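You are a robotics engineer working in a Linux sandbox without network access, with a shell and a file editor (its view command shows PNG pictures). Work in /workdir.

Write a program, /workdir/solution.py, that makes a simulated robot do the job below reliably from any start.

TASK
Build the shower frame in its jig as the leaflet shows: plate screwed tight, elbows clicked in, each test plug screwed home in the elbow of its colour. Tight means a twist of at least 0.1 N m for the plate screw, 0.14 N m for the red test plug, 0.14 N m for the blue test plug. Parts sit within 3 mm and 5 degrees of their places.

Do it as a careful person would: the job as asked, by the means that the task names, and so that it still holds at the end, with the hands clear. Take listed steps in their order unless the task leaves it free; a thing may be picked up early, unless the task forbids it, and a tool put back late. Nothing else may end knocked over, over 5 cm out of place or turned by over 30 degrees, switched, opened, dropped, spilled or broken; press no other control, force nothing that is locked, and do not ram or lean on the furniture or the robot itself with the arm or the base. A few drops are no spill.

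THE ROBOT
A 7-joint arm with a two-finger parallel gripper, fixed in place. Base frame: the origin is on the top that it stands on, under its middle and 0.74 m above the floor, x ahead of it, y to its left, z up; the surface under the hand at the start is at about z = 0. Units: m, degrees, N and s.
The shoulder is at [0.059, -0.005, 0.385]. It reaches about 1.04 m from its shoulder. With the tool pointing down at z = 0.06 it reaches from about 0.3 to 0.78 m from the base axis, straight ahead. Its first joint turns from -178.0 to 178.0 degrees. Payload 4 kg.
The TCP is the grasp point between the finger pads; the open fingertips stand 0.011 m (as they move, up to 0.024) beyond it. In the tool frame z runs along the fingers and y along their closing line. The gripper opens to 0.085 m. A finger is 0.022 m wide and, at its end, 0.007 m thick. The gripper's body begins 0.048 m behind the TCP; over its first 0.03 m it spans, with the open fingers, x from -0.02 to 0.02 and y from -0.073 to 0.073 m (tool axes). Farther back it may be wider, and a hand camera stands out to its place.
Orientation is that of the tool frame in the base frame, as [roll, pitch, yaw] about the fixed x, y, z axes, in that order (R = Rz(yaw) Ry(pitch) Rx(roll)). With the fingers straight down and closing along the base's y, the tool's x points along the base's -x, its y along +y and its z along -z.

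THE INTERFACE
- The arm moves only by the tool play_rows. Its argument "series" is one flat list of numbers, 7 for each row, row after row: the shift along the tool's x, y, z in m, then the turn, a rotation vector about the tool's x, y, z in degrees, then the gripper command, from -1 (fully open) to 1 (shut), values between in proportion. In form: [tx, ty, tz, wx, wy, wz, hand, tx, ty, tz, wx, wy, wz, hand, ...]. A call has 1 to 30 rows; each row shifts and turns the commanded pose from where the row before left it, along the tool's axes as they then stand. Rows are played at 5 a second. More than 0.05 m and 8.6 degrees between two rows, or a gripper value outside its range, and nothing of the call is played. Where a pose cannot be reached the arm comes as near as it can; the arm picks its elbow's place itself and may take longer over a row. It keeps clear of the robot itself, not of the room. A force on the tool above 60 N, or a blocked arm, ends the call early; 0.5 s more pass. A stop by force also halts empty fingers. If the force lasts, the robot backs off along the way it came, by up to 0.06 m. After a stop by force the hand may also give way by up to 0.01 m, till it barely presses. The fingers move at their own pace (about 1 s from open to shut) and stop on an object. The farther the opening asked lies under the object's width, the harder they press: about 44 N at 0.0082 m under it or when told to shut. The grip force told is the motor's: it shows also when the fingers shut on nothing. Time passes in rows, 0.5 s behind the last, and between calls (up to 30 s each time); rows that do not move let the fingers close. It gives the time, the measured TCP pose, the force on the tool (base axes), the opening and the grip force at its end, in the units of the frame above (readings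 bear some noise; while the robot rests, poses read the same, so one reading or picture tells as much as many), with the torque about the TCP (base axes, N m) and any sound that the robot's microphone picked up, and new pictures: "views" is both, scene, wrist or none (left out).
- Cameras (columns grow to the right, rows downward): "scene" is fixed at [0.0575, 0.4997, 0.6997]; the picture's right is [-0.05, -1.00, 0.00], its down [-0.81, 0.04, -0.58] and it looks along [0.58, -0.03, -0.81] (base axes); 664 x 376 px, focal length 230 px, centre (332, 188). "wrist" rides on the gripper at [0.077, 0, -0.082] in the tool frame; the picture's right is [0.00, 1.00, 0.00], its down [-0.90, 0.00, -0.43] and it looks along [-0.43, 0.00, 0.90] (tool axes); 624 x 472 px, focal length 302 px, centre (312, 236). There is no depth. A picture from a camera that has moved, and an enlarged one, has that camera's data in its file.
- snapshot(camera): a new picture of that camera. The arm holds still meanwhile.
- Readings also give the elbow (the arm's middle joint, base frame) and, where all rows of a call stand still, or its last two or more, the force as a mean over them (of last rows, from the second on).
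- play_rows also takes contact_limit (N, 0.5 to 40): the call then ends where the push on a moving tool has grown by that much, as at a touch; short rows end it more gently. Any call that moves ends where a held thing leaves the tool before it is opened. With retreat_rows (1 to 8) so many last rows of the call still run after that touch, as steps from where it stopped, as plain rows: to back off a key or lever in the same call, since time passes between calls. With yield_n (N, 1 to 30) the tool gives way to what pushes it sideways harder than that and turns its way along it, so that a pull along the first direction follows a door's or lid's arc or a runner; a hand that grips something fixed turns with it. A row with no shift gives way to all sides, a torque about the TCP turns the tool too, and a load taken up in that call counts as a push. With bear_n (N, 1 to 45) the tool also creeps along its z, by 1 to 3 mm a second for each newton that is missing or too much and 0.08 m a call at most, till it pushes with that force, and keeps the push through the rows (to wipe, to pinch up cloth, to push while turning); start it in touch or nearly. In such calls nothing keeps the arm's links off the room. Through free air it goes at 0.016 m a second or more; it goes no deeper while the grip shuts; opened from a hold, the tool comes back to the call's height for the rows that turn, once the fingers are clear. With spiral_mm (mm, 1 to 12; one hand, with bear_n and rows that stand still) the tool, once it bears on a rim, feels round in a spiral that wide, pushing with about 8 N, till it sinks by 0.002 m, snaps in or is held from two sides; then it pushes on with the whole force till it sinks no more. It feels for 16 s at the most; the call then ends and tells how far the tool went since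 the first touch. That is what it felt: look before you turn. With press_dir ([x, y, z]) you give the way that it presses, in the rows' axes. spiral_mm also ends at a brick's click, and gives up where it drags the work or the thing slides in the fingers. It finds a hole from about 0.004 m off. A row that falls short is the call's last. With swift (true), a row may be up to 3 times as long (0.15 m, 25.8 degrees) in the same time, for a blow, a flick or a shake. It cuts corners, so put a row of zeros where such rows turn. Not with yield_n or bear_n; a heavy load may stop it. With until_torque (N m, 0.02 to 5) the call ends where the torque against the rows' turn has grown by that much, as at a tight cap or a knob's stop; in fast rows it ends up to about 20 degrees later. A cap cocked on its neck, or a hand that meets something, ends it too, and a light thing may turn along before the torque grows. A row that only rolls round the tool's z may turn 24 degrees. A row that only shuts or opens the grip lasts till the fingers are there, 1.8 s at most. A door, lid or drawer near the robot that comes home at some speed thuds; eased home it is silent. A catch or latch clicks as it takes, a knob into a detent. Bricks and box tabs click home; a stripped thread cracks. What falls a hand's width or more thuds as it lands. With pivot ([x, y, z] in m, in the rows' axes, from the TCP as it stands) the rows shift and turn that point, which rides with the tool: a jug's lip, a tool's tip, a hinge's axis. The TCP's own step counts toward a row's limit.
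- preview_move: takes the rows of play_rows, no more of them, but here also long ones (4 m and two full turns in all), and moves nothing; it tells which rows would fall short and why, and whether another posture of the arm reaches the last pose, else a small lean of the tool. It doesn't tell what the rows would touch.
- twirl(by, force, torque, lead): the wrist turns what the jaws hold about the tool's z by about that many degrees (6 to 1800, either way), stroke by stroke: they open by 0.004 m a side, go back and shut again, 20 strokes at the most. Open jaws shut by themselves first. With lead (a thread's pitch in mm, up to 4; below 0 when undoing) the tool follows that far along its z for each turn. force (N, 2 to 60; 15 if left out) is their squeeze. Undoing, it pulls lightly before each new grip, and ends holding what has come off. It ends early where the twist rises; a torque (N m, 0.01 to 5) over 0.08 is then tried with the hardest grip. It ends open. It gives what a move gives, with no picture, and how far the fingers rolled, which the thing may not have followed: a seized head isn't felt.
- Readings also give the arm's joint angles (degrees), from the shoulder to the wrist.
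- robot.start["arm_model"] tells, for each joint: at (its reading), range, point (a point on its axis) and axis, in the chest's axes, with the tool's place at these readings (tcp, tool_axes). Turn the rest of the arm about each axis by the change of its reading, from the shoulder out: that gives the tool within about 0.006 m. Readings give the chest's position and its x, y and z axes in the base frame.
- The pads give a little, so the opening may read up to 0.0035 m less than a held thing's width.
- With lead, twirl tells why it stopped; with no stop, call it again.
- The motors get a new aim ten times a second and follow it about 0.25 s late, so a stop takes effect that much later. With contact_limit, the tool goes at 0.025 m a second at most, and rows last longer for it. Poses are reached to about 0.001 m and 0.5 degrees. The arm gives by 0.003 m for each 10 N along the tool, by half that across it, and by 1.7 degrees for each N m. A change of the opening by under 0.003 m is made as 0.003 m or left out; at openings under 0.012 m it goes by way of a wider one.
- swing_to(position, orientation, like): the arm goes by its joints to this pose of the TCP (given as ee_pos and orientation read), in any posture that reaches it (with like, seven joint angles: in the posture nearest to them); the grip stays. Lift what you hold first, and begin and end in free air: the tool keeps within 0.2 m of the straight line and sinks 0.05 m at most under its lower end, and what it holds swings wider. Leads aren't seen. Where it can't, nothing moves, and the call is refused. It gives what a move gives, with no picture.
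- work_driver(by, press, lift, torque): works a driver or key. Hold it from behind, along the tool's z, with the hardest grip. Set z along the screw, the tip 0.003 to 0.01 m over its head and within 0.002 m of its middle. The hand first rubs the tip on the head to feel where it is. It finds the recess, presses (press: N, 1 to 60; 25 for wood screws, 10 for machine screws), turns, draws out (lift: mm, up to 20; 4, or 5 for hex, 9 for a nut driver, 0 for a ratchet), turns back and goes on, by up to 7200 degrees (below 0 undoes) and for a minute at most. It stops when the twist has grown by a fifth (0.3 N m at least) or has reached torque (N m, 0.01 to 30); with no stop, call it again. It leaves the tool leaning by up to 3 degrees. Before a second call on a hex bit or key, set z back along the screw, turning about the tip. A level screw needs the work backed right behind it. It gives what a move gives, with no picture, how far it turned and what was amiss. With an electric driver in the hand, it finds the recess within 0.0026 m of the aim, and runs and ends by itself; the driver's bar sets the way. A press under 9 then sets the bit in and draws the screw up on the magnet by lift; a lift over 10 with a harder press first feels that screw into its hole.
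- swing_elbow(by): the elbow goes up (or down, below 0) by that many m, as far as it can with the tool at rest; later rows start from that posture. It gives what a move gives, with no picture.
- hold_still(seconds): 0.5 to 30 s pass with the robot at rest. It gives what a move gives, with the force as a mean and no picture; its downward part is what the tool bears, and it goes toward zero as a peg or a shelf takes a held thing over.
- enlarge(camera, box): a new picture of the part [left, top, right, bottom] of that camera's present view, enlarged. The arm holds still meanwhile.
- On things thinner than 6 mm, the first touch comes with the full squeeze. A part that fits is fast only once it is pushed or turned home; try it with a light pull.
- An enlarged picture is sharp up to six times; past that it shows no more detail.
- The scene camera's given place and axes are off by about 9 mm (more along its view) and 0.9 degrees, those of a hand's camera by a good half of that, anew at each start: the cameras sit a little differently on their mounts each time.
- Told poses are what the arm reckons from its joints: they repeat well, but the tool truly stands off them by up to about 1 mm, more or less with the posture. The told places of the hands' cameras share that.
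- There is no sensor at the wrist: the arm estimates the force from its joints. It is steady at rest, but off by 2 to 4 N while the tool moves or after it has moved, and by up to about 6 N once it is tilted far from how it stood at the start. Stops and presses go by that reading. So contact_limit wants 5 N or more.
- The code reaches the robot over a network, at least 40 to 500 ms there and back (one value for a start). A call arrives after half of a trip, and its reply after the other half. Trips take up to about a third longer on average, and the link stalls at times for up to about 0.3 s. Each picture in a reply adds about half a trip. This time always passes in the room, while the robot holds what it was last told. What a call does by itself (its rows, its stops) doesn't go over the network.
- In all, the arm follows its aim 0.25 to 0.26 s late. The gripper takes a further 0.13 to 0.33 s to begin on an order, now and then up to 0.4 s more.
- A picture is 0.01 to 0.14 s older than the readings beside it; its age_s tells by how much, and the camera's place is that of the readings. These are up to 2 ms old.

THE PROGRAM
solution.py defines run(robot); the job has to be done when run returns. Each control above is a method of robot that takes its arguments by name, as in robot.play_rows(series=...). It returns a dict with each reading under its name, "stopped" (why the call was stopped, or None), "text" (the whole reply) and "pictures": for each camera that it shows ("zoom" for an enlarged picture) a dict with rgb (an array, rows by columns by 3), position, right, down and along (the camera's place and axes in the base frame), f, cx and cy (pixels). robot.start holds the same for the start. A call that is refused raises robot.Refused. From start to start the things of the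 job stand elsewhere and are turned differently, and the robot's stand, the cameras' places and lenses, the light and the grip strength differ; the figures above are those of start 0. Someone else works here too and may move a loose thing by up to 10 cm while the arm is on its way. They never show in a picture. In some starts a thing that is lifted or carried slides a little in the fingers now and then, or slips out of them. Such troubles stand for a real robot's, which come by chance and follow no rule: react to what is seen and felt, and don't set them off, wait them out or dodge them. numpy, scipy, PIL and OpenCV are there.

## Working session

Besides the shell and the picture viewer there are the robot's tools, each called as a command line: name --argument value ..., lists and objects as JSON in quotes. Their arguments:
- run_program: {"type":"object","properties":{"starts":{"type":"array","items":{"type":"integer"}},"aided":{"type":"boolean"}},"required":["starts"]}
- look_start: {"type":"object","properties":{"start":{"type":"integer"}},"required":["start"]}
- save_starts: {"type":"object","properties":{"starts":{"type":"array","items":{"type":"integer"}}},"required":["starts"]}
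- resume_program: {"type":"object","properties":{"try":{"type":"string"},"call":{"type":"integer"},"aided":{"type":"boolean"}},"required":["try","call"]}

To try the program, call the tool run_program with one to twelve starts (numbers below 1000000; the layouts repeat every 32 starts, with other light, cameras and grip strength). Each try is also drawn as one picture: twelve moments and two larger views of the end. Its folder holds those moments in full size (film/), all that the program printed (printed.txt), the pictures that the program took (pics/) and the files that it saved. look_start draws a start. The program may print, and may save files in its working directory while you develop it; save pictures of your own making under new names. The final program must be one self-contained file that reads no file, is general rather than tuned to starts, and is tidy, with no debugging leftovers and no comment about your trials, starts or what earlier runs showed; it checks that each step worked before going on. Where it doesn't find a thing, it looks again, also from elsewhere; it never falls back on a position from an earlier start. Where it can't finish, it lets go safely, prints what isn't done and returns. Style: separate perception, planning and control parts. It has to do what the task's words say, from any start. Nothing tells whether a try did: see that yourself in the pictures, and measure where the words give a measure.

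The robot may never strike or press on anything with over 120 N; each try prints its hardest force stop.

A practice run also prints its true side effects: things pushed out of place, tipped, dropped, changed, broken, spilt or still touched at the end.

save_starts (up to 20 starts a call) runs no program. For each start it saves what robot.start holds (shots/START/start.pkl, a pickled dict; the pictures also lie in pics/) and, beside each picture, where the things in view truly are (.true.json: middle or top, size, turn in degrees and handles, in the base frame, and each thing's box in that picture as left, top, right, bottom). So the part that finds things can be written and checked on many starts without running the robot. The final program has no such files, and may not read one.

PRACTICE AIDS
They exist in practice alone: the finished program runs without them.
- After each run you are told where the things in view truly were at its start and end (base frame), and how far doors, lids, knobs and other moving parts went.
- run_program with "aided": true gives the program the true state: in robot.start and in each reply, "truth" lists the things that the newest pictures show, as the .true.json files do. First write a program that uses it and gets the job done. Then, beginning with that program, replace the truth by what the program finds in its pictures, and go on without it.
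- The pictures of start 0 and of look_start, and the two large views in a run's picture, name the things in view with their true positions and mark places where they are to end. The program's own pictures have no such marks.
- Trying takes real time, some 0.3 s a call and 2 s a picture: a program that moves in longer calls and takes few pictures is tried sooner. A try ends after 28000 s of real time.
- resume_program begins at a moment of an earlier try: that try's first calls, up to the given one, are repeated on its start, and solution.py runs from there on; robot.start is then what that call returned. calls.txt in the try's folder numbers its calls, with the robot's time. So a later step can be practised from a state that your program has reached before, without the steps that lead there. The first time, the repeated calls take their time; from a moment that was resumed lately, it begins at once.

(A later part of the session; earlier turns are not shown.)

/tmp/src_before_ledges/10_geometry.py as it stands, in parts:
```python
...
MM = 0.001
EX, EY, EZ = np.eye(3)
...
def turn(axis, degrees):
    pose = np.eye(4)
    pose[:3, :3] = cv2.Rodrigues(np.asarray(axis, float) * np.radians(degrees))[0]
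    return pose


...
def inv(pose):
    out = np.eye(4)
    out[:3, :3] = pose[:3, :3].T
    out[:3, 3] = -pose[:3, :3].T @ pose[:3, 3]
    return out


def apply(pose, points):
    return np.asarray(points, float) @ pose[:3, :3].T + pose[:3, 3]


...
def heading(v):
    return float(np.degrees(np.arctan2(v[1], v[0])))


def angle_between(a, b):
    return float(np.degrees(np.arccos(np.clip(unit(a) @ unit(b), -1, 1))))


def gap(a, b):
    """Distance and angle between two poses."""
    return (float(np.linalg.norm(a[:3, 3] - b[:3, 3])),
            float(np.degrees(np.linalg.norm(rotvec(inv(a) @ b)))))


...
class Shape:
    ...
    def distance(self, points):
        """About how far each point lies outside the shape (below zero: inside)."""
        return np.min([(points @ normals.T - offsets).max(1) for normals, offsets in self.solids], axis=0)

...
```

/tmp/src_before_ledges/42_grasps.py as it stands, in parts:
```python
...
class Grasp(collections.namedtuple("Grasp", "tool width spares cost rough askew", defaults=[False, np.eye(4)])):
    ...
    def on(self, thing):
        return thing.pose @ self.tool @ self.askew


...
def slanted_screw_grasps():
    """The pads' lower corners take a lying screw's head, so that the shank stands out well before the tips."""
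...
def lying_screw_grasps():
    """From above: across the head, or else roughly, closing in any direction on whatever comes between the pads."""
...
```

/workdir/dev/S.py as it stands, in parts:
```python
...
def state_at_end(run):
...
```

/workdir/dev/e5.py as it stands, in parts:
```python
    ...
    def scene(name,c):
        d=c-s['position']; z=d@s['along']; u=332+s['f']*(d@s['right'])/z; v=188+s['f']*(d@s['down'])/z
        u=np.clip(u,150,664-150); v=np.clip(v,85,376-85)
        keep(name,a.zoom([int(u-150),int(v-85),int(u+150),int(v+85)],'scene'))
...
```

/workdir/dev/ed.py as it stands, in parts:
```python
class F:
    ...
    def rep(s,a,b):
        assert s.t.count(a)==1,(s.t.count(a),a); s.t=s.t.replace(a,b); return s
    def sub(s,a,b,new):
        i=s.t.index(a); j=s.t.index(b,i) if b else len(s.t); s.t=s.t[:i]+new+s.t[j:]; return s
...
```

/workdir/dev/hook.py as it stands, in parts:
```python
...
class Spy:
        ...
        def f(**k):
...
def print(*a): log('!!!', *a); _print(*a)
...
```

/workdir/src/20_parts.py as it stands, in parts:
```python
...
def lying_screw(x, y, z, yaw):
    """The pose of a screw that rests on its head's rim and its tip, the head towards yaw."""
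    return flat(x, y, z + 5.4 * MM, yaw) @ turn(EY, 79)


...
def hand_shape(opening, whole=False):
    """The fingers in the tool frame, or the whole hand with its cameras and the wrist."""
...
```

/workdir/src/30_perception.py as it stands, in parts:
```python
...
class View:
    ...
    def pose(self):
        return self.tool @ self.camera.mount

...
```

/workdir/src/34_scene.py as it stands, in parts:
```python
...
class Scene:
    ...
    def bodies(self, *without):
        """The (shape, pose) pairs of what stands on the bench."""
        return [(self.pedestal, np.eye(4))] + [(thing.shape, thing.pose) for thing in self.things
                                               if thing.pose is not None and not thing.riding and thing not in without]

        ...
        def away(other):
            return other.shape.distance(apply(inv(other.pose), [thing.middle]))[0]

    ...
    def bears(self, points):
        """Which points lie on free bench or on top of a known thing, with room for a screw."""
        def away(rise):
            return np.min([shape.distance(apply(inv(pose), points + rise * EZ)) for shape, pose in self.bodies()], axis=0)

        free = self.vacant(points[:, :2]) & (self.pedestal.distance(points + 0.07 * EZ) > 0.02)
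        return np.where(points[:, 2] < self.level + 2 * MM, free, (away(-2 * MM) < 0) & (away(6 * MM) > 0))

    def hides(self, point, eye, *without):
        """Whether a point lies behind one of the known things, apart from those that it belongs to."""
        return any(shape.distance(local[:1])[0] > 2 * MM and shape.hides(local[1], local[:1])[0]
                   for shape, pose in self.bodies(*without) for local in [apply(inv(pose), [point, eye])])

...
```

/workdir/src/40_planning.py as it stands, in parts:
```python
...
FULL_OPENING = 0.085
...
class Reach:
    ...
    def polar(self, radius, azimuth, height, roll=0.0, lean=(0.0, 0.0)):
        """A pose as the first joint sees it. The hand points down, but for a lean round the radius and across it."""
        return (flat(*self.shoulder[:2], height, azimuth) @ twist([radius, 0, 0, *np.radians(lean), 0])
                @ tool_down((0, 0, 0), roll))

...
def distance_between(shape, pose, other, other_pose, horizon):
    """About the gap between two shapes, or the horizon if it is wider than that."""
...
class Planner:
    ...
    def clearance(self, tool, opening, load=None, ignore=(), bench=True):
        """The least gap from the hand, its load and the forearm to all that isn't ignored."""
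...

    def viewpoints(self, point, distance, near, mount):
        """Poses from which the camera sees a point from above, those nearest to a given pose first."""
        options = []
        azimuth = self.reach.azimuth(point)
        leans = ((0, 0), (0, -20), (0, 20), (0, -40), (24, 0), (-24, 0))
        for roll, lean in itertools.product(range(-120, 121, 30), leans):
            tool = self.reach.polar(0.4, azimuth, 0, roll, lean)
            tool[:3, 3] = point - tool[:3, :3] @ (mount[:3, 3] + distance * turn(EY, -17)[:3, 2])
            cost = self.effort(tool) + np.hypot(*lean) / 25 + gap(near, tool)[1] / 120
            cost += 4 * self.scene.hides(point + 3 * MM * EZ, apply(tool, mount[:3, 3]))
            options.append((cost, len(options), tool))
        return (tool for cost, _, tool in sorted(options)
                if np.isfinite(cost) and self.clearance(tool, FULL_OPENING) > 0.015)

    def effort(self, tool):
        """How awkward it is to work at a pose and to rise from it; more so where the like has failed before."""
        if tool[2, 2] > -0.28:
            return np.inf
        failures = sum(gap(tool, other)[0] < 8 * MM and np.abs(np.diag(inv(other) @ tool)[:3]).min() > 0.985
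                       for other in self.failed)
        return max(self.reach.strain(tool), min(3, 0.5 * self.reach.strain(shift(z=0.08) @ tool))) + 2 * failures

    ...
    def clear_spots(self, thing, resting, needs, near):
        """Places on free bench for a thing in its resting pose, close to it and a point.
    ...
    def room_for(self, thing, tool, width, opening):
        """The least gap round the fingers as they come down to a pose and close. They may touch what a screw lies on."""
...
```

```bash
cd /workdir/dev; cat > _e.py <<'E'
from ed import F
with F('src/40_planning.py') as f:
    f.sub('    def viewpoints(self', '    def effort(self', '''    def viewpoints(self, point, distance, near, mount):
        """Poses from which the camera sees a point from above: first those nearest to a given pose, last those farther off."""
        options = []
        azimuth = self.reach.azimuth(point)
        leans = ((0, 0), (0, -20), (0, 20), (0, -40), (24, 0), (-24, 0))
        for roll, lean, back in itertools.product(range(-120, 121, 30), leans, (0, 0.06)):
            tool = self.reach.polar(0.4, azimuth, 0, roll, lean)
            tool[:3, 3] = point - tool[:3, :3] @ (mount[:3, 3] + (distance + back) * turn(EY, -17)[:3, 2])
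            cost = self.effort(tool) + np.hypot(*lean) / 25 + gap(near, tool)[1] / 120 + 100 * back
            cost += 12 * (np.isfinite(cost) and self.scene.hides(point + 3 * MM * EZ, apply(tool, mount[:3, 3])))
            options.append((cost, len(options), tool))
        return (tool for cost, _, tool in sorted(options)
                if np.isfinite(cost) and self.clearance(tool, FULL_OPENING) > 0.015)

''')
with F('src/34_scene.py') as f:
    f.rep('''        def away(rise):
            return np.min([shape.distance(apply(inv(pose), points + rise * EZ)) for shape, pose in self.bodies()], axis=0)

''','''        def inside(rise, *without):
            return np.any([shape.distance(apply(inv(pose), points + rise * EZ)) < 0 for shape, pose in self.bodies(*without)], axis=0)

''')
    f.rep('(away(-2 * MM) < 0) & (away(6 * MM) > 0))', 'inside(-2 * MM, self.leaflet, self.driver, *self.plugs.values()) & ~inside(6 * MM))')
E
python _e.py; cat t18.py | grep -n -A8 'def state_at_end'; cat > t50.py <<'E'
from t18 import *
st,sc,pl=state_at_end(sys.argv[1]); t=sc.screws[int(sys.argv[2])]; J=sc.jig.pose
print('screw in jig',apply(inv(J),t.middle)*1e3,heading(t.pose[:3,2])-heading(J[:3,0]),'stand',apply(inv(J),sc.stand.pose[:3,3])*1e3)
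spots=pl.clear_spots(t,lying_screw(0,0,0,0),[[slanted_screw_grasps()[0]]],sc.stand.middle); print(len(spots))
R=[]
for g in lying_screw_grasps():
    tool=g.on(t); e=pl.effort(tool)
    if not np.isfinite(e): continue
    op=g.width+2*g.spares[-1]; room=pl.room_for(t,tool,g.width,op)
    if room>-0.004:
        hs=hand_shape(round(op,3),True)
        who=sorted((round(distance_between(hs,tool,o.shape,o.pose,0.02)*1e3,1),o.name) for o in sc.things if o.pose is not None and o is not t)[:2]
        R.append((round(room*1e3,1),round(e,1),round(g.cost,1),round(g.width*1e3),round(heading(tool[:3,0])),round(angle_between(tool[:3,2],-EZ)),who,[round(pl.effort(s@g.tool),1) for s in spots]))
for r in sorted(R,reverse=True)[:8]: print(r)
E
OMP_NUM_THREADS=1 python t50.py 051_start182 1
```

```text
screw in jig [ 128.23 -109.72    6.37] 93.78906698136346 stand [ 184.58 -125.28   -0.72]
6
```

```bash
cd /workdir; awk '/=== 7 /{p=1} p' runs/051_start182/log.txt | grep -v search_screw | awk '/ found /{p=1} p' | grep -v 'swing_to' | cut -c1-190 | head -60
```

```text
  #543 play_rows 9  t1188.4 [107.9, 368.1, 245.8] [-159.7, 2.2, -12.4] F[-0.8, -0.9, -1.0] T[0.3, 0.07, -0.17] w85.3 g0 q[76, 12, -6, 134, 4, 14, -99] ez0.80
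  #547 play_rows 5  t1203.5 [589.1, -547.0, 70.8] [169.5, -17.0, -13.8] F[0.9, 0.8, 0.0] T[0.14, 0.42, -0.09] w85.3 g0 q[-46, 69, 0, 54, -1, 37, 31] ez0.54
  screw hunt13 [ 0.63 -0.58  0.  ]
   -> False mixer plate [0.357, 0.067, 0.088] -90.0 t0; plate screw [0.429, -0.043, 0.004] -36.0 t79;
  #549 play_rows 3  t1206.8 [589.5, -547.4, 108.0] [169.5, -17.0, -13.8] F[1.2, 1.6, -1.6] T[-0.03, 0.4, -0.08] w85.3 g0 q[-46, 66, 0, 54, -1, 40, 31] ez0.56
  #551 play_rows 5  t1213.2 [153.8, -297.0, 86.0] [179.8, -0.1, -8.5] F[-1.4, -0.3, 1.6] T[0.1, 0.11, -0.03] w85.3 g0 q[-73, 40, -1, 133, 3, 7, 61] ez0.71
  screw hunt14 [ 0.18 -0.31  0.  ]
   -> False mixer plate [0.357, 0.067, 0.088] -90.0 t0; plate screw [0.429, -0.043, 0.004] -36.0 t79;
  #553 play_rows 3  t1216.2 [153.7, -297.5, 107.4] [179.8, -0.1, -8.5] F[0.0, 0.2, -1.5] T[0.19, 0.24, 0.0] w85.3 g0 q[-74, 36, -1, 132, 3, 11, 61] ez0.73
  specks h0 v12 [(430, -43), (268, -394), (160, -109), (439, -286), (622, -214)]
  specks h15 v12 [(259, -100), (265, -388), (481, -82), (340, 230), (481, -37)]
  specks h78 v12 [(358, 41), (358, 122), (340, 152), (355, 11), (370, -25)]
  #580 play_rows 5  t1277.6 [470.2, -18.6, 77.8] [160.0, 0.0, -96.6] F[0.7, 0.6, -0.7] T[0.09, 0.35, -0.01] w85.3 g0 q[-2, 54, 2, 92, -4, 54, -90] ez0.63
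  screw hunt15 [ 0.43 -0.04  0.  ]
   -> (430.3 -38.2 6.6 y88.71 t79.0) mixer plate [0.357, 0.067, 0.088] -90.0 t0; plate screw [0.429, -0.043, 0.004] -36.0 t79;
  #582 play_rows 4  t1280.9 [470.1, -19.2, 132.5] [160.0, 0.0, -96.6] F[-0.9, 1.1, -0.2] T[-0.15, -0.03, 0.15] w85.3 g0 q[-3, 48, 2, 92, -2, 60, -91] ez0.66
  #584 play_rows 5  t1285.7 [454.4, -26.2, 91.1] [-180.0, 0.2, -126.7] F[-1.4, 1.3, -0.3] T[0.03, 0.01, 0.13] w85.3 g0 q[-4, 42, 0, 117, 0, 20, -123] ez0.70
 fit358 refit second plate screw s0.69 n200 (428.6 -37.5 5.8 y91.01 t79.1) d[0.95 1.71 0.51][-3.82  0.11  0.44]
  truth mixer plate [0.357, 0.067, 0.088] -90.0 t0; plate screw [0.429, -0.043, 0.004] -36.0 t79;
 found (428.6 -37.5 5.8 y91.01 t79.1) middle [428.91 -43.5    4.6 ]
  #586 play_rows 4  t1288.2 [453.8, -26.3, 136.3] [-180.0, 0.2, -126.7] F[1.8, -1.0, -3.3] T[0.31, 0.49, -0.05] w85.3 g0 q[-4, 36, 0, 116, 0, 28, -122] ez0.72
 fit359 refit screw stand s0.84 n199 (481.2 -59.7 -0.7 y90.02 t0.0) d[ 0.06 -0.61 -0.23][ 0.    0.   -0.44]
 round screw stand s0.73 n245
 round blue test plug s0.75 n144
 round blue elbow s0.00 n0
  #592 play_rows 5  t1317.7 [471.9, -22.0, 89.4] [160.1, -0.2, -96.9] F[-0.9, -0.9, 0.5] T[0.22, 0.03, -0.15] w85.3 g0 q[-3, 53, 1, 92, -2, 55, -92] ez0.64
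  #594 play_rows 3  t1319.9 [471.4, -21.5, 113.3] [160.2, -0.2, -96.9] F[-0.5, 0.8, -1.0] T[0.13, 0.16, 0.01] w85.3 g0 q[-4, 50, 0, 92, -1, 58, -92] ez0.65
  #596 play_rows 5  t1332.0 [449.8, -72.4, 95.5] [-159.9, 0.3, 83.1] F[-1.2, 2.2, -0.9] T[-0.11, 0.02, 0.14] w85.3 g0 q[-11, 51, -2, 95, 3, 54, 90] ez0.65
 fit363 refit second plate screw s0.47 n561 (429.4 -37.7 6.3 y83.09 t79.1) d[-0.57 -0.79 -0.11][ 7.78  0.04 -1.5 ]
!!! second plate screw in its insert: found no way to take the second plate screw
  #598 play_rows 7  t1350.1 [463.5, -74.1, 133.5] [-159.9, 0.3, 83.1] F[-0.7, 0.0, -1.5] T[0.2, 0.12, -0.04] w85.3 g0 q[-11, 48, -2, 92, 3, 60, 90] ez0.67
  #600 play_rows 5  t1356.3 [453.6, -61.0, 102.2] [179.8, 0.0, 22.0] F[-0.5, 0.0, 0.8] T[0.19, 0.19, -0.01] w85.3 g0 q[-9, 41, 0, 116, 0, 22, 31] ez0.70
 fit364 refit screw stand s0.86 n227 (480.7 -60.2 -0.9 y89.91 t0.0) d[-0.46  0.51 -0.18][ 0.    0.   -0.11]
 round screw stand s0.80 n238
 round blue test plug s0.78 n256
 round blue elbow s0.69 n153
  #605 play_rows 5  t1383.1 [436.8, -36.0, 101.7] [-180.0, 20.1, -6.8] F[0.1, 0.8, -0.5] T[0.13, 0.14, 0.0] w85.3 g0 q[-6, 49, 0, 99, 0, 52, 0] ez0.66
  #607 play_rows 3  t1385.2 [436.9, -35.6, 112.6] [-180.0, 20.1, -6.8] F[-1.7, 1.2, -1.1] T[0.09, -0.06, 0.09] w85.3 g0 q[-6, 48, 0, 99, 0, 53, 0] ez0.67
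  #609 play_rows 5  t1394.4 [463.1, -74.9, 91.0] [-162.4, -9.6, 111.7] F[-0.5, 0.8, -1.5] T[0.14, 0.06, 0.1] w85.3 g0 q[-9, 53, 1, 92, 1, 55, 122] ez0.64
 fit368 refit second plate screw s0.43 n421 (427.0 -37.0 8.1 y74.32 t79.1) d[-1.75  2.46  0.72][ 8.62  0.04 -1.66]
!!! second plate screw in its insert: found no way to take the second plate screw
  #611 play_rows 7  t1412.6 [473.8, -69.9, 129.4] [-162.4, -9.5, 111.7] F[-3.5, 1.9, -0.8] T[0.03, -0.32, 0.01] w85.3 g0 q[-9, 49, 0, 90, 1, 61, 122] ez0.66
  #613 play_rows 5  t1420.4 [453.5, -62.1, 101.8] [-179.9, 0.1, 22.1] F[-0.9, 0.6, 0.7] T[0.07, -0.03, -0.01] w85.3 g0 q[-9, 41, 0, 116, 0, 23, 32] ez0.70
 fit369 refit screw stand s0.88 n228 (480.5 -60.3 -0.9 y89.97 t0.0) d[-0.15  0.17  0.07][0.   0.   0.07]
 round screw stand s0.79 n237
 round blue test plug s0.77 n256
 round blue elbow s0.66 n160
  #618 play_rows 5  t1447.3 [433.5, -35.7, 104.2] [179.9, 19.9, -6.8] F[-0.8, -0.4, -1.5] T[0.22, 0.23, 0.05] w85.3 g0 q[-6, 49, 0, 100, -1, 52, 0] ez0.66
  #620 play_rows 3  t1449.5 [434.2, -35.5, 132.2] [179.9, 19.8, -6.8] F[-0.4, 1.9, -1.2] T[0.0, 0.19, 0.11] w85.3 g0 q[-6, 45, 0, 99, -1, 55, 0] ez0.68
  #622 play_rows 5  t1458.7 [459.6, -74.0, 93.0] [-162.4, -9.8, 111.8] F[0.0, 3.1, 0.1] T[-0.3, 0.15, 0.15] w85.3 g0 q[-9, 52, 1, 93, 1, 55, 123] ez0.64
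 fit373 refit second plate screw s0.40 n340 (424.6 -39.4 8.9 y91.13 t79.1) d[-1.26  1.73 -2.69][-16.52  -0.09   3.18]
!!! second plate screw in its insert: found no way to take the second plate screw
  #624 play_rows 7  t1478.0 [470.5, -68.6, 131.6] [-162.5, -9.7, 111.9] F[-2.1, 1.4, -0.4] T[-0.01, -0.18, -0.12] w85.3 g0 q[-9, 49, 0, 90, 1, 61, 122] ez0.66
  #626 play_rows 5  t1485.8 [453.3, -62.4, 102.2] [-179.9, 0.1, 21.7] F[0.0, 0.0, -0.1] T[0.05, 0.21, -0.15] w85.3 g0 q[-9, 41, 0, 116, 0, 23, 31] ez0.70
 fit374 refit screw stand s0.86 n228 (480.6 -60.3 -0.6 y89.97 t0.0) d[ 0.01 -0.15  0.27][ 0.  0. -0.]
 round screw stand s0.79 n237
 round blue test plug s0.79 n256
 round blue elbow s0.64 n157
  #631 play_rows 5  t1512.1 [432.8, -37.8, 104.8] [-179.8, 20.1, -6.9] F[-0.8, 0.9, -1.9] T[0.03, 0.17, 0.04] w85.3 g0 q[-6, 49, 0, 100, -1, 52, 0] ez0.66
  #633 play_rows 3  t1514.3 [432.4, -37.8, 132.2] [-179.8, 20.0, -6.9] F[-0.8, 1.8, -0.6] T[-0.07, 0.22, 0.08] w85.3 g0 q[-6, 45, 0, 100, -1, 55, 0] ez0.68
```

```bash
cd /workdir && wc -l src/*.py && ls dev | tr '\n' ' ' && ls
```

```text
   244 src/10_geometry.py
   163 src/20_parts.py
    50 src/22_patterns.py
   240 src/30_perception.py
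   113 src/32_finding.py
   131 src/33_tumbled.py
   172 src/34_scene.py
   425 src/40_planning.py
   119 src/42_grasps.py
   110 src/50_control.py
   428 src/60_skills.py
   373 src/70_job.py
  2568 total
D.py F.py H L R S.py SL _e.py ba0.py build.py drill.py drill2.py e1.py e10.py e11.py e12.py e13.py e14.py e15.py e16.py e17.py e2.py e3.py e4.py e5.py e6.py e7.py e8.py e9.py ed.py fake.py hook.py inject.py kin0.py layouts.pkl lib0.py m1.py m2.py m3.py m4.py mont.py mount0.pkl p0.py st.py t1.py t10.py t11.py t12.py t13.py t14.py t15.py t16.py t17.py t18.py t19.py t2.py t20.py t21.py t22.py t23.py t24.py t25.py t26.py t27.py t28.py t29.py t3.py t30.py t31.py t32.py t33.py t34.py t35.py t36.py t37.py t38.py t39.py t3b.py t4.py t40.py t41.py t42.py t43.py t44.py t45.py t46.py t47.py t48.py t49.py t5.py t50.py t6.py t7.py t7b.py t8.py t9.py x1.py NOTES.md
__pycache__
dev
pics
runs
shots
solution.py
src
start0
```

```bash
cd /workdir && cat src/70_job.py
```

```text
# =============================================================================
# The job, in the leaflet's order
# =============================================================================

SCREW_TWIST, PLUG_TWIST = 0.1, 0.3


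def either_way(pose):
    return [pose, pose @ turn(EZ, 180)]


def round_about(*radii):
    """Offsets at which to try for a hole: the middle, and then rings round it."""
    return [(0, 0)] + [(radius * np.cos(angle), radius * np.sin(angle)) for ring, radius in enumerate(radii)
                       for angle in np.linspace(0, 2 * np.pi, 5 + 3 * ring)[:-1] + ring]


class Builder(Handler):
    """The steps of the job. Each starts with an empty hand and may be begun anew after a Trouble."""

    def install(self, thing, grasps, seats, guides, height, entry, tries, peeks=(), snug=None, above=1.5 * MM):
        """Takes a part to one of its seats() and sees that it sits there."""
        number = self.fetch(thing, grasps, seats())
        self.line_up(lambda: seats()[number], height, guides, peeks)
        place = self.lower(seats()[number], entry, tries, above=above)
        if snug is not None:
            self.arm.move(shift(*snug) @ place @ inv(self.load.hold), 0.002)
        self.let_go()
        thing.pose = place
        if not self.sits(thing):
            raise Trouble(f"the {thing.name} doesn't sit in its place")

    def sits(self, thing):
        """Whether a part is seen level and at its height, close to where it should be."""
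        place = thing.pose
        thing.lost = not self.refit(thing, self.views_round(thing.middle, 0.15 + 0.5 * thing.size, 2, 25), 4, 3, tilt=1.5)
        off = apply(thing.pose, thing.shape.probes) - apply(place, thing.shape.probes)
        thing.lost |= off[:, 2].max() > 5.5 * MM or np.hypot(*off.mean(0)[:2]) > 4 * MM
        if not thing.lost:
            thing.pose = flat(*thing.pose[:2, 3], place[2, 3], heading(thing.pose[:3, 0]))
        return not thing.lost

    def fit_stud(self, stud, side):
        jig = self.scene.jig
        self.install(stud, stud_grasps(), lambda: either_way(jig.pose @ shift(0, side * 135 * MM, 15 * MM)),
                     [jig], 0.04, 0.022, round_about(1.5), [jig.pose[:3, 1] * -side * 0.065 + (0, 0, 0.015)],
                     snug=jig.pose[:3, :3] @ (1.6, 1.6, 0) * MM, above=3 * MM)

    def fit_noggin(self, noggin, side):
        scene = self.scene

        def seats():
            ends = []
            for stud in scene.studs:
                far = np.sign(stud.pose[:3, 0] @ scene.jig.pose[:3, 0])
                ends.append(apply(stud.pose, (far * side * 60 * MM, 0, 31 * MM)))
            return either_way(flat(*np.mean(ends, axis=0), heading(ends[1] - ends[0])))

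        tries = [(x, 0) for x in (0, 0.6, -0.6, 1.2, -1.2, 1.8, -1.8)]
        peeks = [scene.jig.pose[:3, 1] * s * 0.09 + (0, 0, 0.03) for s in SIDES]
        self.install(noggin, noggin_grasps(), seats, scene.studs, 0.045, 0.035, tries, peeks, above=7 * MM)

    def plate_seat(self):
        scene = self.scene
        return min(either_way(scene.drilled_noggin.pose @ shift(z=32 * MM)),
                   key=lambda pose: pose[:3, 0] @ scene.jig.pose[:3, 1])

    def fit_plate(self):
        scene = self.scene
        self.install(scene.plate, plate_grasps(), lambda: [self.plate_seat()], [scene.drilled_noggin], 0.02, 0.005,
                     [(0, 0)], [scene.jig.pose[:3, 0] * -0.06 + (0, 0, 0.03)], above=3.5 * MM)

    def square_plate(self):
        """Sees that the loose plate lies square over its holes; if it doesn't, slides it there."""
        scene, arm, plate = self.scene, self.arm, self.scene.plate
        for tries in range(4):
            plate.pose = flat(*plate.pose[:2, 3], self.plate_seat()[2, 3], heading(plate.pose[:3, 0]))
            views = [self.look_down_at(plate.middle, 0.22)]
            if not (self.refit(plate, views, 4, 0) or self.refit(plate, self.views_round(plate.middle, 0.25), 9, 0)):
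                self.hunt(plate)
            self.refit(scene.drilled_noggin, views, 2, 0)
            seat = self.plate_seat()
            distance, angle = gap(plate.pose, seat)
            if distance < 1.3 * MM and angle < 0.7 or tries == 3:
                break
            if distance > 0.02 or angle > 25 or angle_between(plate.pose[:3, 2], EZ) > 3:
                self.fit_plate()
                continue
            grasp = min(pinches([(0, 0, 3, 0, 0)], 52), key=lambda grasp: self.reach.strain(seat @ grasp.tool))
            tool = flat(*plate.pose[:2, 3], seat[2, 3], heading(plate.pose[:3, 0])) @ grasp.tool
            arm.grip(66 * MM)
            self.travel(shift(z=0.03) @ tool)
            arm.settle(shift(z=0.02) @ tool)
            if arm.move(tool, 0.004, contact_limit=8):
                arm.grip(0)
                arm.move(seat @ grasp.tool, 0.001, rest=1)
                arm.grip(66 * MM)
                plate.pose = seat
            arm.move(shift(z=0.04) @ arm.aim, 0.015)
        if distance > 2.5 * MM or angle > 2:
            raise Trouble("the mixer plate lies askew")

    def stand_screw(self, screw):
        """Takes a lying screw slantwise and lets it down into a hole of the stand."""
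        stand = self.scene.stand

        def seats():
            return [stand.pose @ flat(x * MM, 0, 28 * MM, yaw) for x in (-22, 22) for yaw in range(0, 360, 15)]

        if stand.pose is None or not self.refit(stand, [self.look_down_at(stand.middle, 0.18)], 4):
            self.hunt(stand)
        number = self.fetch(screw, slanted_screw_grasps(), seats(), feel=True)
        self.line_up(lambda: seats()[number], 8 * MM, [stand])
        seat = seats()[number]
        tips = apply(seat @ inv(self.load.hold), hand_shape(0.011).probes)[:, 2].min() - stand.pose[2, 3] - 15 * MM
        self.lower(shift(z=-tips) @ seat, 6 * MM + tips, round_about(1.6, 3), 6, 2.5 * MM)
        self.let_go(3 * MM)
        screw.pose = flat(*seat[:2, 3], stand.pose[2, 3] + 23 * MM, 0)

    def insert_screw(self, screw, side):
        """Takes a screw by way of the stand and lets it down through the plate into its insert."""
        if screw.pose is None or screw.lost:
            self.hunt(screw)
        if angle_between(screw.pose[:3, 2], EZ) > 30:
            self.stand_screw(screw)
        self.square_plate()
        mouth = self.plate_seat() @ shift(side * 25 * MM)
        found = fit(bore_shape(), mouth, [self.look_down_at(mouth[:3, 3], 0.15, 0.01)], (2 * MM, 2 * MM, 0, 0, 0, 0))
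        if found.support < 0.4:
            raise Trouble("the insert doesn't show through the plate's hole")
        seat = found.pose @ shift(z=9 * MM)
        screw.pose = flat(*screw.pose[:3, 3], heading(mouth[:3, 0]))
        self.pick(screw, upright_screw_grasps([90]), [seat], height=0.014)
        self.line_up(lambda: seat, 0.016, [])
        self.straighten((0, 0, -0.016))
        self.lower(seat, 0.014, round_about(1.4, 2.6), 6, 2.5 * MM)
        self.let_go(2 * MM, 0.016)
        screw.pose = seat
        if not self.refit(screw, [self.look_at(screw)], 1.5, 3):
            screw.lost = True
            raise Trouble(f"the {screw.name} doesn't stand in its insert")

    def hover_over(self, thing, opening, height, roll):
        """Brings the fingers over the axis of a screw or plug, turned back by roll for a stroke."""
        self.arm.grip(opening)
        self.travel(tool_down(thing.pose[:3, 3] + height * EZ, self.reach.azimuth(thing.pose[:3, 3]) + roll))

    def turn_screw(self, screw, tight):
        """Turns a screw by its head till that is just over the plate, or else on till the pads slide round it."""
        arm, opening = self.arm, 15 * MM
        self.hover_over(screw, opening, 0.04, 110)
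        if not self.refit(screw, [self.look_at(screw)], 2, 3):
            raise Trouble(f"the {screw.name} doesn't show in its insert")
        yaw, plate = heading(arm.aim[:3, 0]), self.plate_seat()[2, 3] + 3 * MM
        arm.settle(tool_down((*screw.pose[:2, 3], screw.pose[2, 3] + 6 * MM + fingertip(opening)), yaw))
        arm.move(tool_down((*screw.pose[:2, 3], plate - 4 * MM + fingertip(opening)), yaw), 0.0015, contact_limit=6)
        touch = arm.pose[2, 3]
        if abs(touch - fingertip(opening) - plate) > 2 * MM:
            raise Trouble(f"the fingers don't get down round the {screw.name}")
        plate, before, stuck = touch - fingertip(opening), None, 0

        def stroke(degrees, rate, clear, **options):
            arm.move(tool_down((*screw.pose[:2, 3], touch + clear), yaw), 0.002, rest=1)
            arm.trust_readings()
            arm.grip(0)
            through = arm.roll(degrees, rate, **options)
            held = arm.opening > 9 * MM
            if not held:
                arm.move(shift(z=4 * MM) @ arm.aim, 0.002)
            arm.grip(opening)
            arm.roll(-((yaw - heading(arm.aim[:3, 0]) + 30) % 360 - 30), rest=1)
            return held, through

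        for _ in range(24):
            left = screw.pose[2, 3] - plate
            if left < 1.3 * MM and not tight:
                return arm.move(shift(z=0.04) @ arm.aim, 0.01)
            degrees = 225 if left > 1.3 * MM else 135
            clear = max(left - 2.5 * MM, 0.25 * MM + min(degrees / 330 * MM, max(left, 0)))
            held, _ = stroke(degrees, 22.5 if left > 1.3 * MM else 15, 0.2 * MM if stuck else clear)
            view = self.look_at(screw)
            if not (self.refit(screw, [view], 0.4, 2) or self.refit(screw, [view], 1.5, 1)):
                raise Trouble(f"the {screw.name} doesn't show in its insert")
            still = before is not None and looks_the_same(before, view, apply(screw.pose, (0, 0, 4 * MM)), 2.8 * MM)
            before, stuck = view, stuck + held if still else 0
            if stuck == 2:
                break
        if stuck < 2 or screw.pose[2, 3] - plate > 1.5 * MM:
            raise Trouble(f"the {screw.name} doesn't go home")
        felt = 0
        for _ in range(8):
            stroke(24, 3, 0)
            felt += stroke(20, 4, 0.2 * MM, until_torque=SCREW_TWIST) == (True, False)
            if felt == 2:
                return arm.move(shift(z=0.04) @ arm.aim, 0.01)
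        raise Trouble(f"the {screw.name} is home, but its twist wasn't felt")

    def elbow_seat(self, colour):
        scene = self.scene
        ring = apply(scene.plate.pose, ((75 if colour == "blue" else -75) * MM, 0, 3 * MM))
        clip = min(apply(scene.clip_noggin.pose, [(s * 75 * MM, 0, 0) for s in SIDES]),
                   key=lambda point: np.linalg.norm(point - ring))
        return flat(*ring, heading(clip - ring))

    def lay_elbow(self, colour):
        """Lays an elbow with its foot in the ring of its colour and its pipe in the clip."""
        scene = self.scene
        views = self.views_round(apply(self.elbow_seat(colour), (0.05, 0, 0)), 0.24, 2)
        for guide in (scene.plate, scene.clip_noggin):
            if not self.refit(guide, views, 4, 0):
                raise Trouble(f"the {guide.name} doesn't show in its place")
        self.install(scene.elbows[colour], elbow_grasps(), lambda: [shift(z=MM) @ self.elbow_seat(colour)], [],
                     0.03, 0.014, round_about(1.2))

    def click_in(self, colour):
        """Presses on an elbow's socket, or beside it if the plug is in it, till it snaps."""
        arm, elbow = self.arm, self.scene.elbows[colour]
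        spot, opening, height = (0, 0, 40 * MM), 19 * MM, 0.012
        if self.scene.plugs[colour].riding:
            spot, opening, height = (36 * MM, 0, 23 * MM), 0, 0.07
        yaw = heading(elbow.pose[:3, 0]) + 180 if opening == 0 else self.reach.azimuth(elbow.pose[:3, 3])
        arm.heard = []
        return self.press_down(tool_down(apply(elbow.pose, spot) + fingertip(opening) * EZ, yaw), opening, height,
                               lambda: "snap" in arm.heard)

    def fit_elbow(self, colour):
        self.lay_elbow(colour)
        if not self.click_in(colour):
            raise Trouble(f"the {colour} elbow didn't click")

    def set_plug(self, colour):
        """Stands a plug in the thread of its elbow."""
        scene, plug, elbow = self.scene, self.scene.plugs[colour], self.scene.elbows[colour]
        if not self.refit(elbow, [self.look_down_at(elbow.pose[:3, 3] + 0.03 * EZ, 0.19)], 3, 0):
            raise Trouble(f"the {elbow.name} doesn't show in its place")
        seats = [flat(*elbow.pose[:2, 3], elbow.pose[2, 3] + 33 * MM, yaw) for yaw in range(0, 360, 30)]
        seat = seats[self.fetch(plug, plug_grasps(), seats)]
        self.line_up(lambda: seat, 0.02, [])
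        self.lower(shift(z=2.5 * MM) @ seat, 9 * MM, round_about(1.2, 2.4), 6, 2.5 * MM, 0)
        self.let_go()
        plug.pose = seat
        plug.lost = not self.refit(plug, [self.look_at(plug)], 1.5, 3)
        if plug.lost:
            raise Trouble(f"the {plug.name} doesn't stand in its elbow")

    def find_plug(self, colour):
        """Sees how a plug stands in its elbow, whichever way it is turned."""
        plug, elbow = self.scene.plugs[colour], self.scene.elbows[colour]
        views = self.views_round(elbow.pose[:3, 3] + 0.05 * EZ, 0.19, 2)
        found = max((fit(plug.shape, shift(z=30 * MM) @ elbow.pose @ turn(EZ, spin), views, (2 * MM, 2 * MM, 3 * MM, 0, 0, 14),
                         self.scene.bodies(plug)) for spin in plug.spins), key=lambda found: found.merit)
        if found.merit < plug.sure:
            raise Trouble(f"the {plug.name} doesn't show in its elbow")
        plug.pose = flat(*found.pose[:3, 3], heading(found.pose[:3, 0]))

    def tighten_plug(self, colour):
        """Turns a plug with the fingers loose round its wing, like a spanner, till the wing pries them apart."""
        arm, plug, elbow = self.arm, self.scene.plugs[colour], self.scene.elbows[colour]
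        out, tight, opening = self.reach.azimuth(plug.pose[:3, 3]), False, 13.5 * MM

        def pries():
            arm.roll(-6)
            for _ in range(8):
                arm.roll(2.5, rest=1)
                if arm.opening > opening + 2.2 * MM:
                    return True
            return False

        for _ in range(16):
            self.secure(colour)
            self.hover_over(plug, opening, 0.07, 50 + wrap(heading(plug.pose[:3, 0]) - out - 50, 180))
            if not self.refit(plug, [self.look_at(plug)], 1.5, 1.5):
                self.find_plug(colour)
                continue
            left = plug.pose[2, 3] - elbow.pose[2, 3] - 27.5 * MM
            if tight and left < 2 * MM:
                return
            yaw = heading(arm.aim[:3, 0]) + wrap(heading(plug.pose[:3, 0]) - heading(arm.aim[:3, 0]), 180)
            tool = tool_down(plug.pose[:3, 3] + (20 * MM + fingertip(opening)) * EZ, yaw)
            arm.settle(shift(z=0.02) @ tool)
            if not arm.move(tool, 0.005, contact_limit=6):
                arm.move(shift(z=0.025) @ arm.aim, 0.01)
                self.find_plug(colour)
                continue
            through = arm.roll(min(190, wrap(yaw - out) + 130), 6.5 if left < 1.8 * MM else 15, until_torque=PLUG_TWIST)
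            tight = (not through or arm.opening > opening + 1.5 * MM) and pries()
            turned = max(0, (yaw - heading(arm.pose[:3, 0]) + 20) % 360 - 30 - 6 * tight)
            arm.roll(-10 - 6 * tight)
            arm.grip(2 * opening)
            arm.move(shift(z=0.025) @ arm.aim, 0.01)
            plug.pose = plug.pose @ turn(EZ, -turned) @ shift(z=-turned / 360 * 1.8 * MM)
        raise Trouble(f"the {plug.name} doesn't go home")

    def secure(self, colour):
        """Clicks an elbow in again, with its plug, if it was heard to pop out."""
        plug, elbow = self.scene.plugs[colour], self.scene.elbows[colour]
        plug.riding |= [sound for sound in self.arm.heard if sound in ("pop", "snap")][-1:] == ["pop"]
        if plug.riding and not (self.sits(elbow) and self.click_in(colour)):
            self.fit_elbow(colour)
        plug.riding = False

    def inspect(self):
        """Measures the finished frame against the jig."""
        scene = self.scene
        places = [(scene.studs[0], 0, -135, 15, 0), (scene.studs[1], 0, 135, 15, 0),
                  (scene.drilled_noggin, 60, 0, 46, 90), (scene.clip_noggin, -60, 0, 46, 90), (scene.plate, 60, 0, 78, 90),
                  (scene.elbows["red"], 60, 75, 81, 0), (scene.elbows["blue"], 60, -75, 81, 0)]
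        self.arm.grip(FULL_OPENING)
        views = self.views_round(apply(scene.jig.pose, (0, 0, 0.06)), 0.33)
        self.refit(scene.jig, views, 1.5, 0)
        for thing, x, y, z, yaw in places:
            thing.pose[2, 3] = scene.jig.pose[2, 3] + z * MM
            seen = self.refit(thing, views, 4, 0)
            distance, angle = min((gap(thing.pose, place) for place in either_way(scene.jig.pose @ flat(x * MM, y * MM, z * MM, yaw))),
                                  key=lambda both: both[1])
            if not seen or distance > 3 * MM or angle > 5:
                print(f"the {thing.name} isn't seen in its place" + f": {distance / MM:.1f} mm, {angle:.1f} degrees off" * seen)

    def steps(self):
        scene, partial = self.scene, functools.partial
        return [("survey of the bench", self.survey),
                *[(f"{name} stud in the jig", lambda i=i: self.fit_stud(scene.studs[i], SIDES[i]))
                  for i, name in enumerate(("right", "left"))],
                ("drilled noggin on the studs", partial(self.fit_noggin, scene.drilled_noggin, 1)),
                ("clip noggin on the studs", partial(self.fit_noggin, scene.clip_noggin, -1)),
                ("mixer plate on the drilled noggin", self.fit_plate),
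                *[(f"{screw.name} in its insert", partial(self.insert_screw, screw, side))
                  for screw, side in zip(scene.screws, SIDES)],
                *[(f"{screw.name} run down", partial(self.turn_screw, screw, False)) for screw in scene.screws],
                ("mixer plate square", self.square_plate),
                *[(f"{screw.name} tight", partial(self.turn_screw, screw, True)) for screw in scene.screws],
                *[(f"{colour} elbow clicked in", partial(self.fit_elbow, colour)) for colour in COLOURS],
                *[step for colour in COLOURS for step in (
                    (f"{colour} test plug in its elbow", partial(self.set_plug, colour)),
                    (f"{colour} test plug tight", partial(self.tighten_plug, colour)))],
                ("inspection of the frame", self.inspect)]

    def free_hand(self):
        """Puts down what the fingers hold, or else lets go and rises a little."""
        arm = self.arm
        if self.load:
            self.put_aside()
        elif arm.pose[2, 3] < 0.17:
            arm.grip(min(FULL_OPENING, max(arm.opening + 5 * MM, 15 * MM)))
            arm.move(shift(*0.04 * way_out(arm.aim)) @ arm.aim, 0.01)

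    def withdraw(self):
        self.free_hand()
        self.arm.grip(FULL_OPENING)
        self.travel(self.reach.polar(0.36, self.reach.azimuth(self.arm.aim[:3, 3]), 0.33))

    def attempt(self, name, step):
        """Tries a step a few times. Tells whether it worked."""
        for tries in range(7):
            try:
                if tries:
                    self.free_hand()
                step()
                return True
            except (Trouble, self.arm.robot.Refused) as trouble:
                print(f"{name}: {trouble}")
        return False


def run(robot):
    builder = Builder(robot)
    steps = builder.steps()
    while steps and builder.attempt(*steps[0]):
        steps.pop(0)
    builder.attempt("hand clear", builder.withdraw)
    print("not done: " + "; ".join(name for name, _ in steps) if steps else "the shower frame is built")
```

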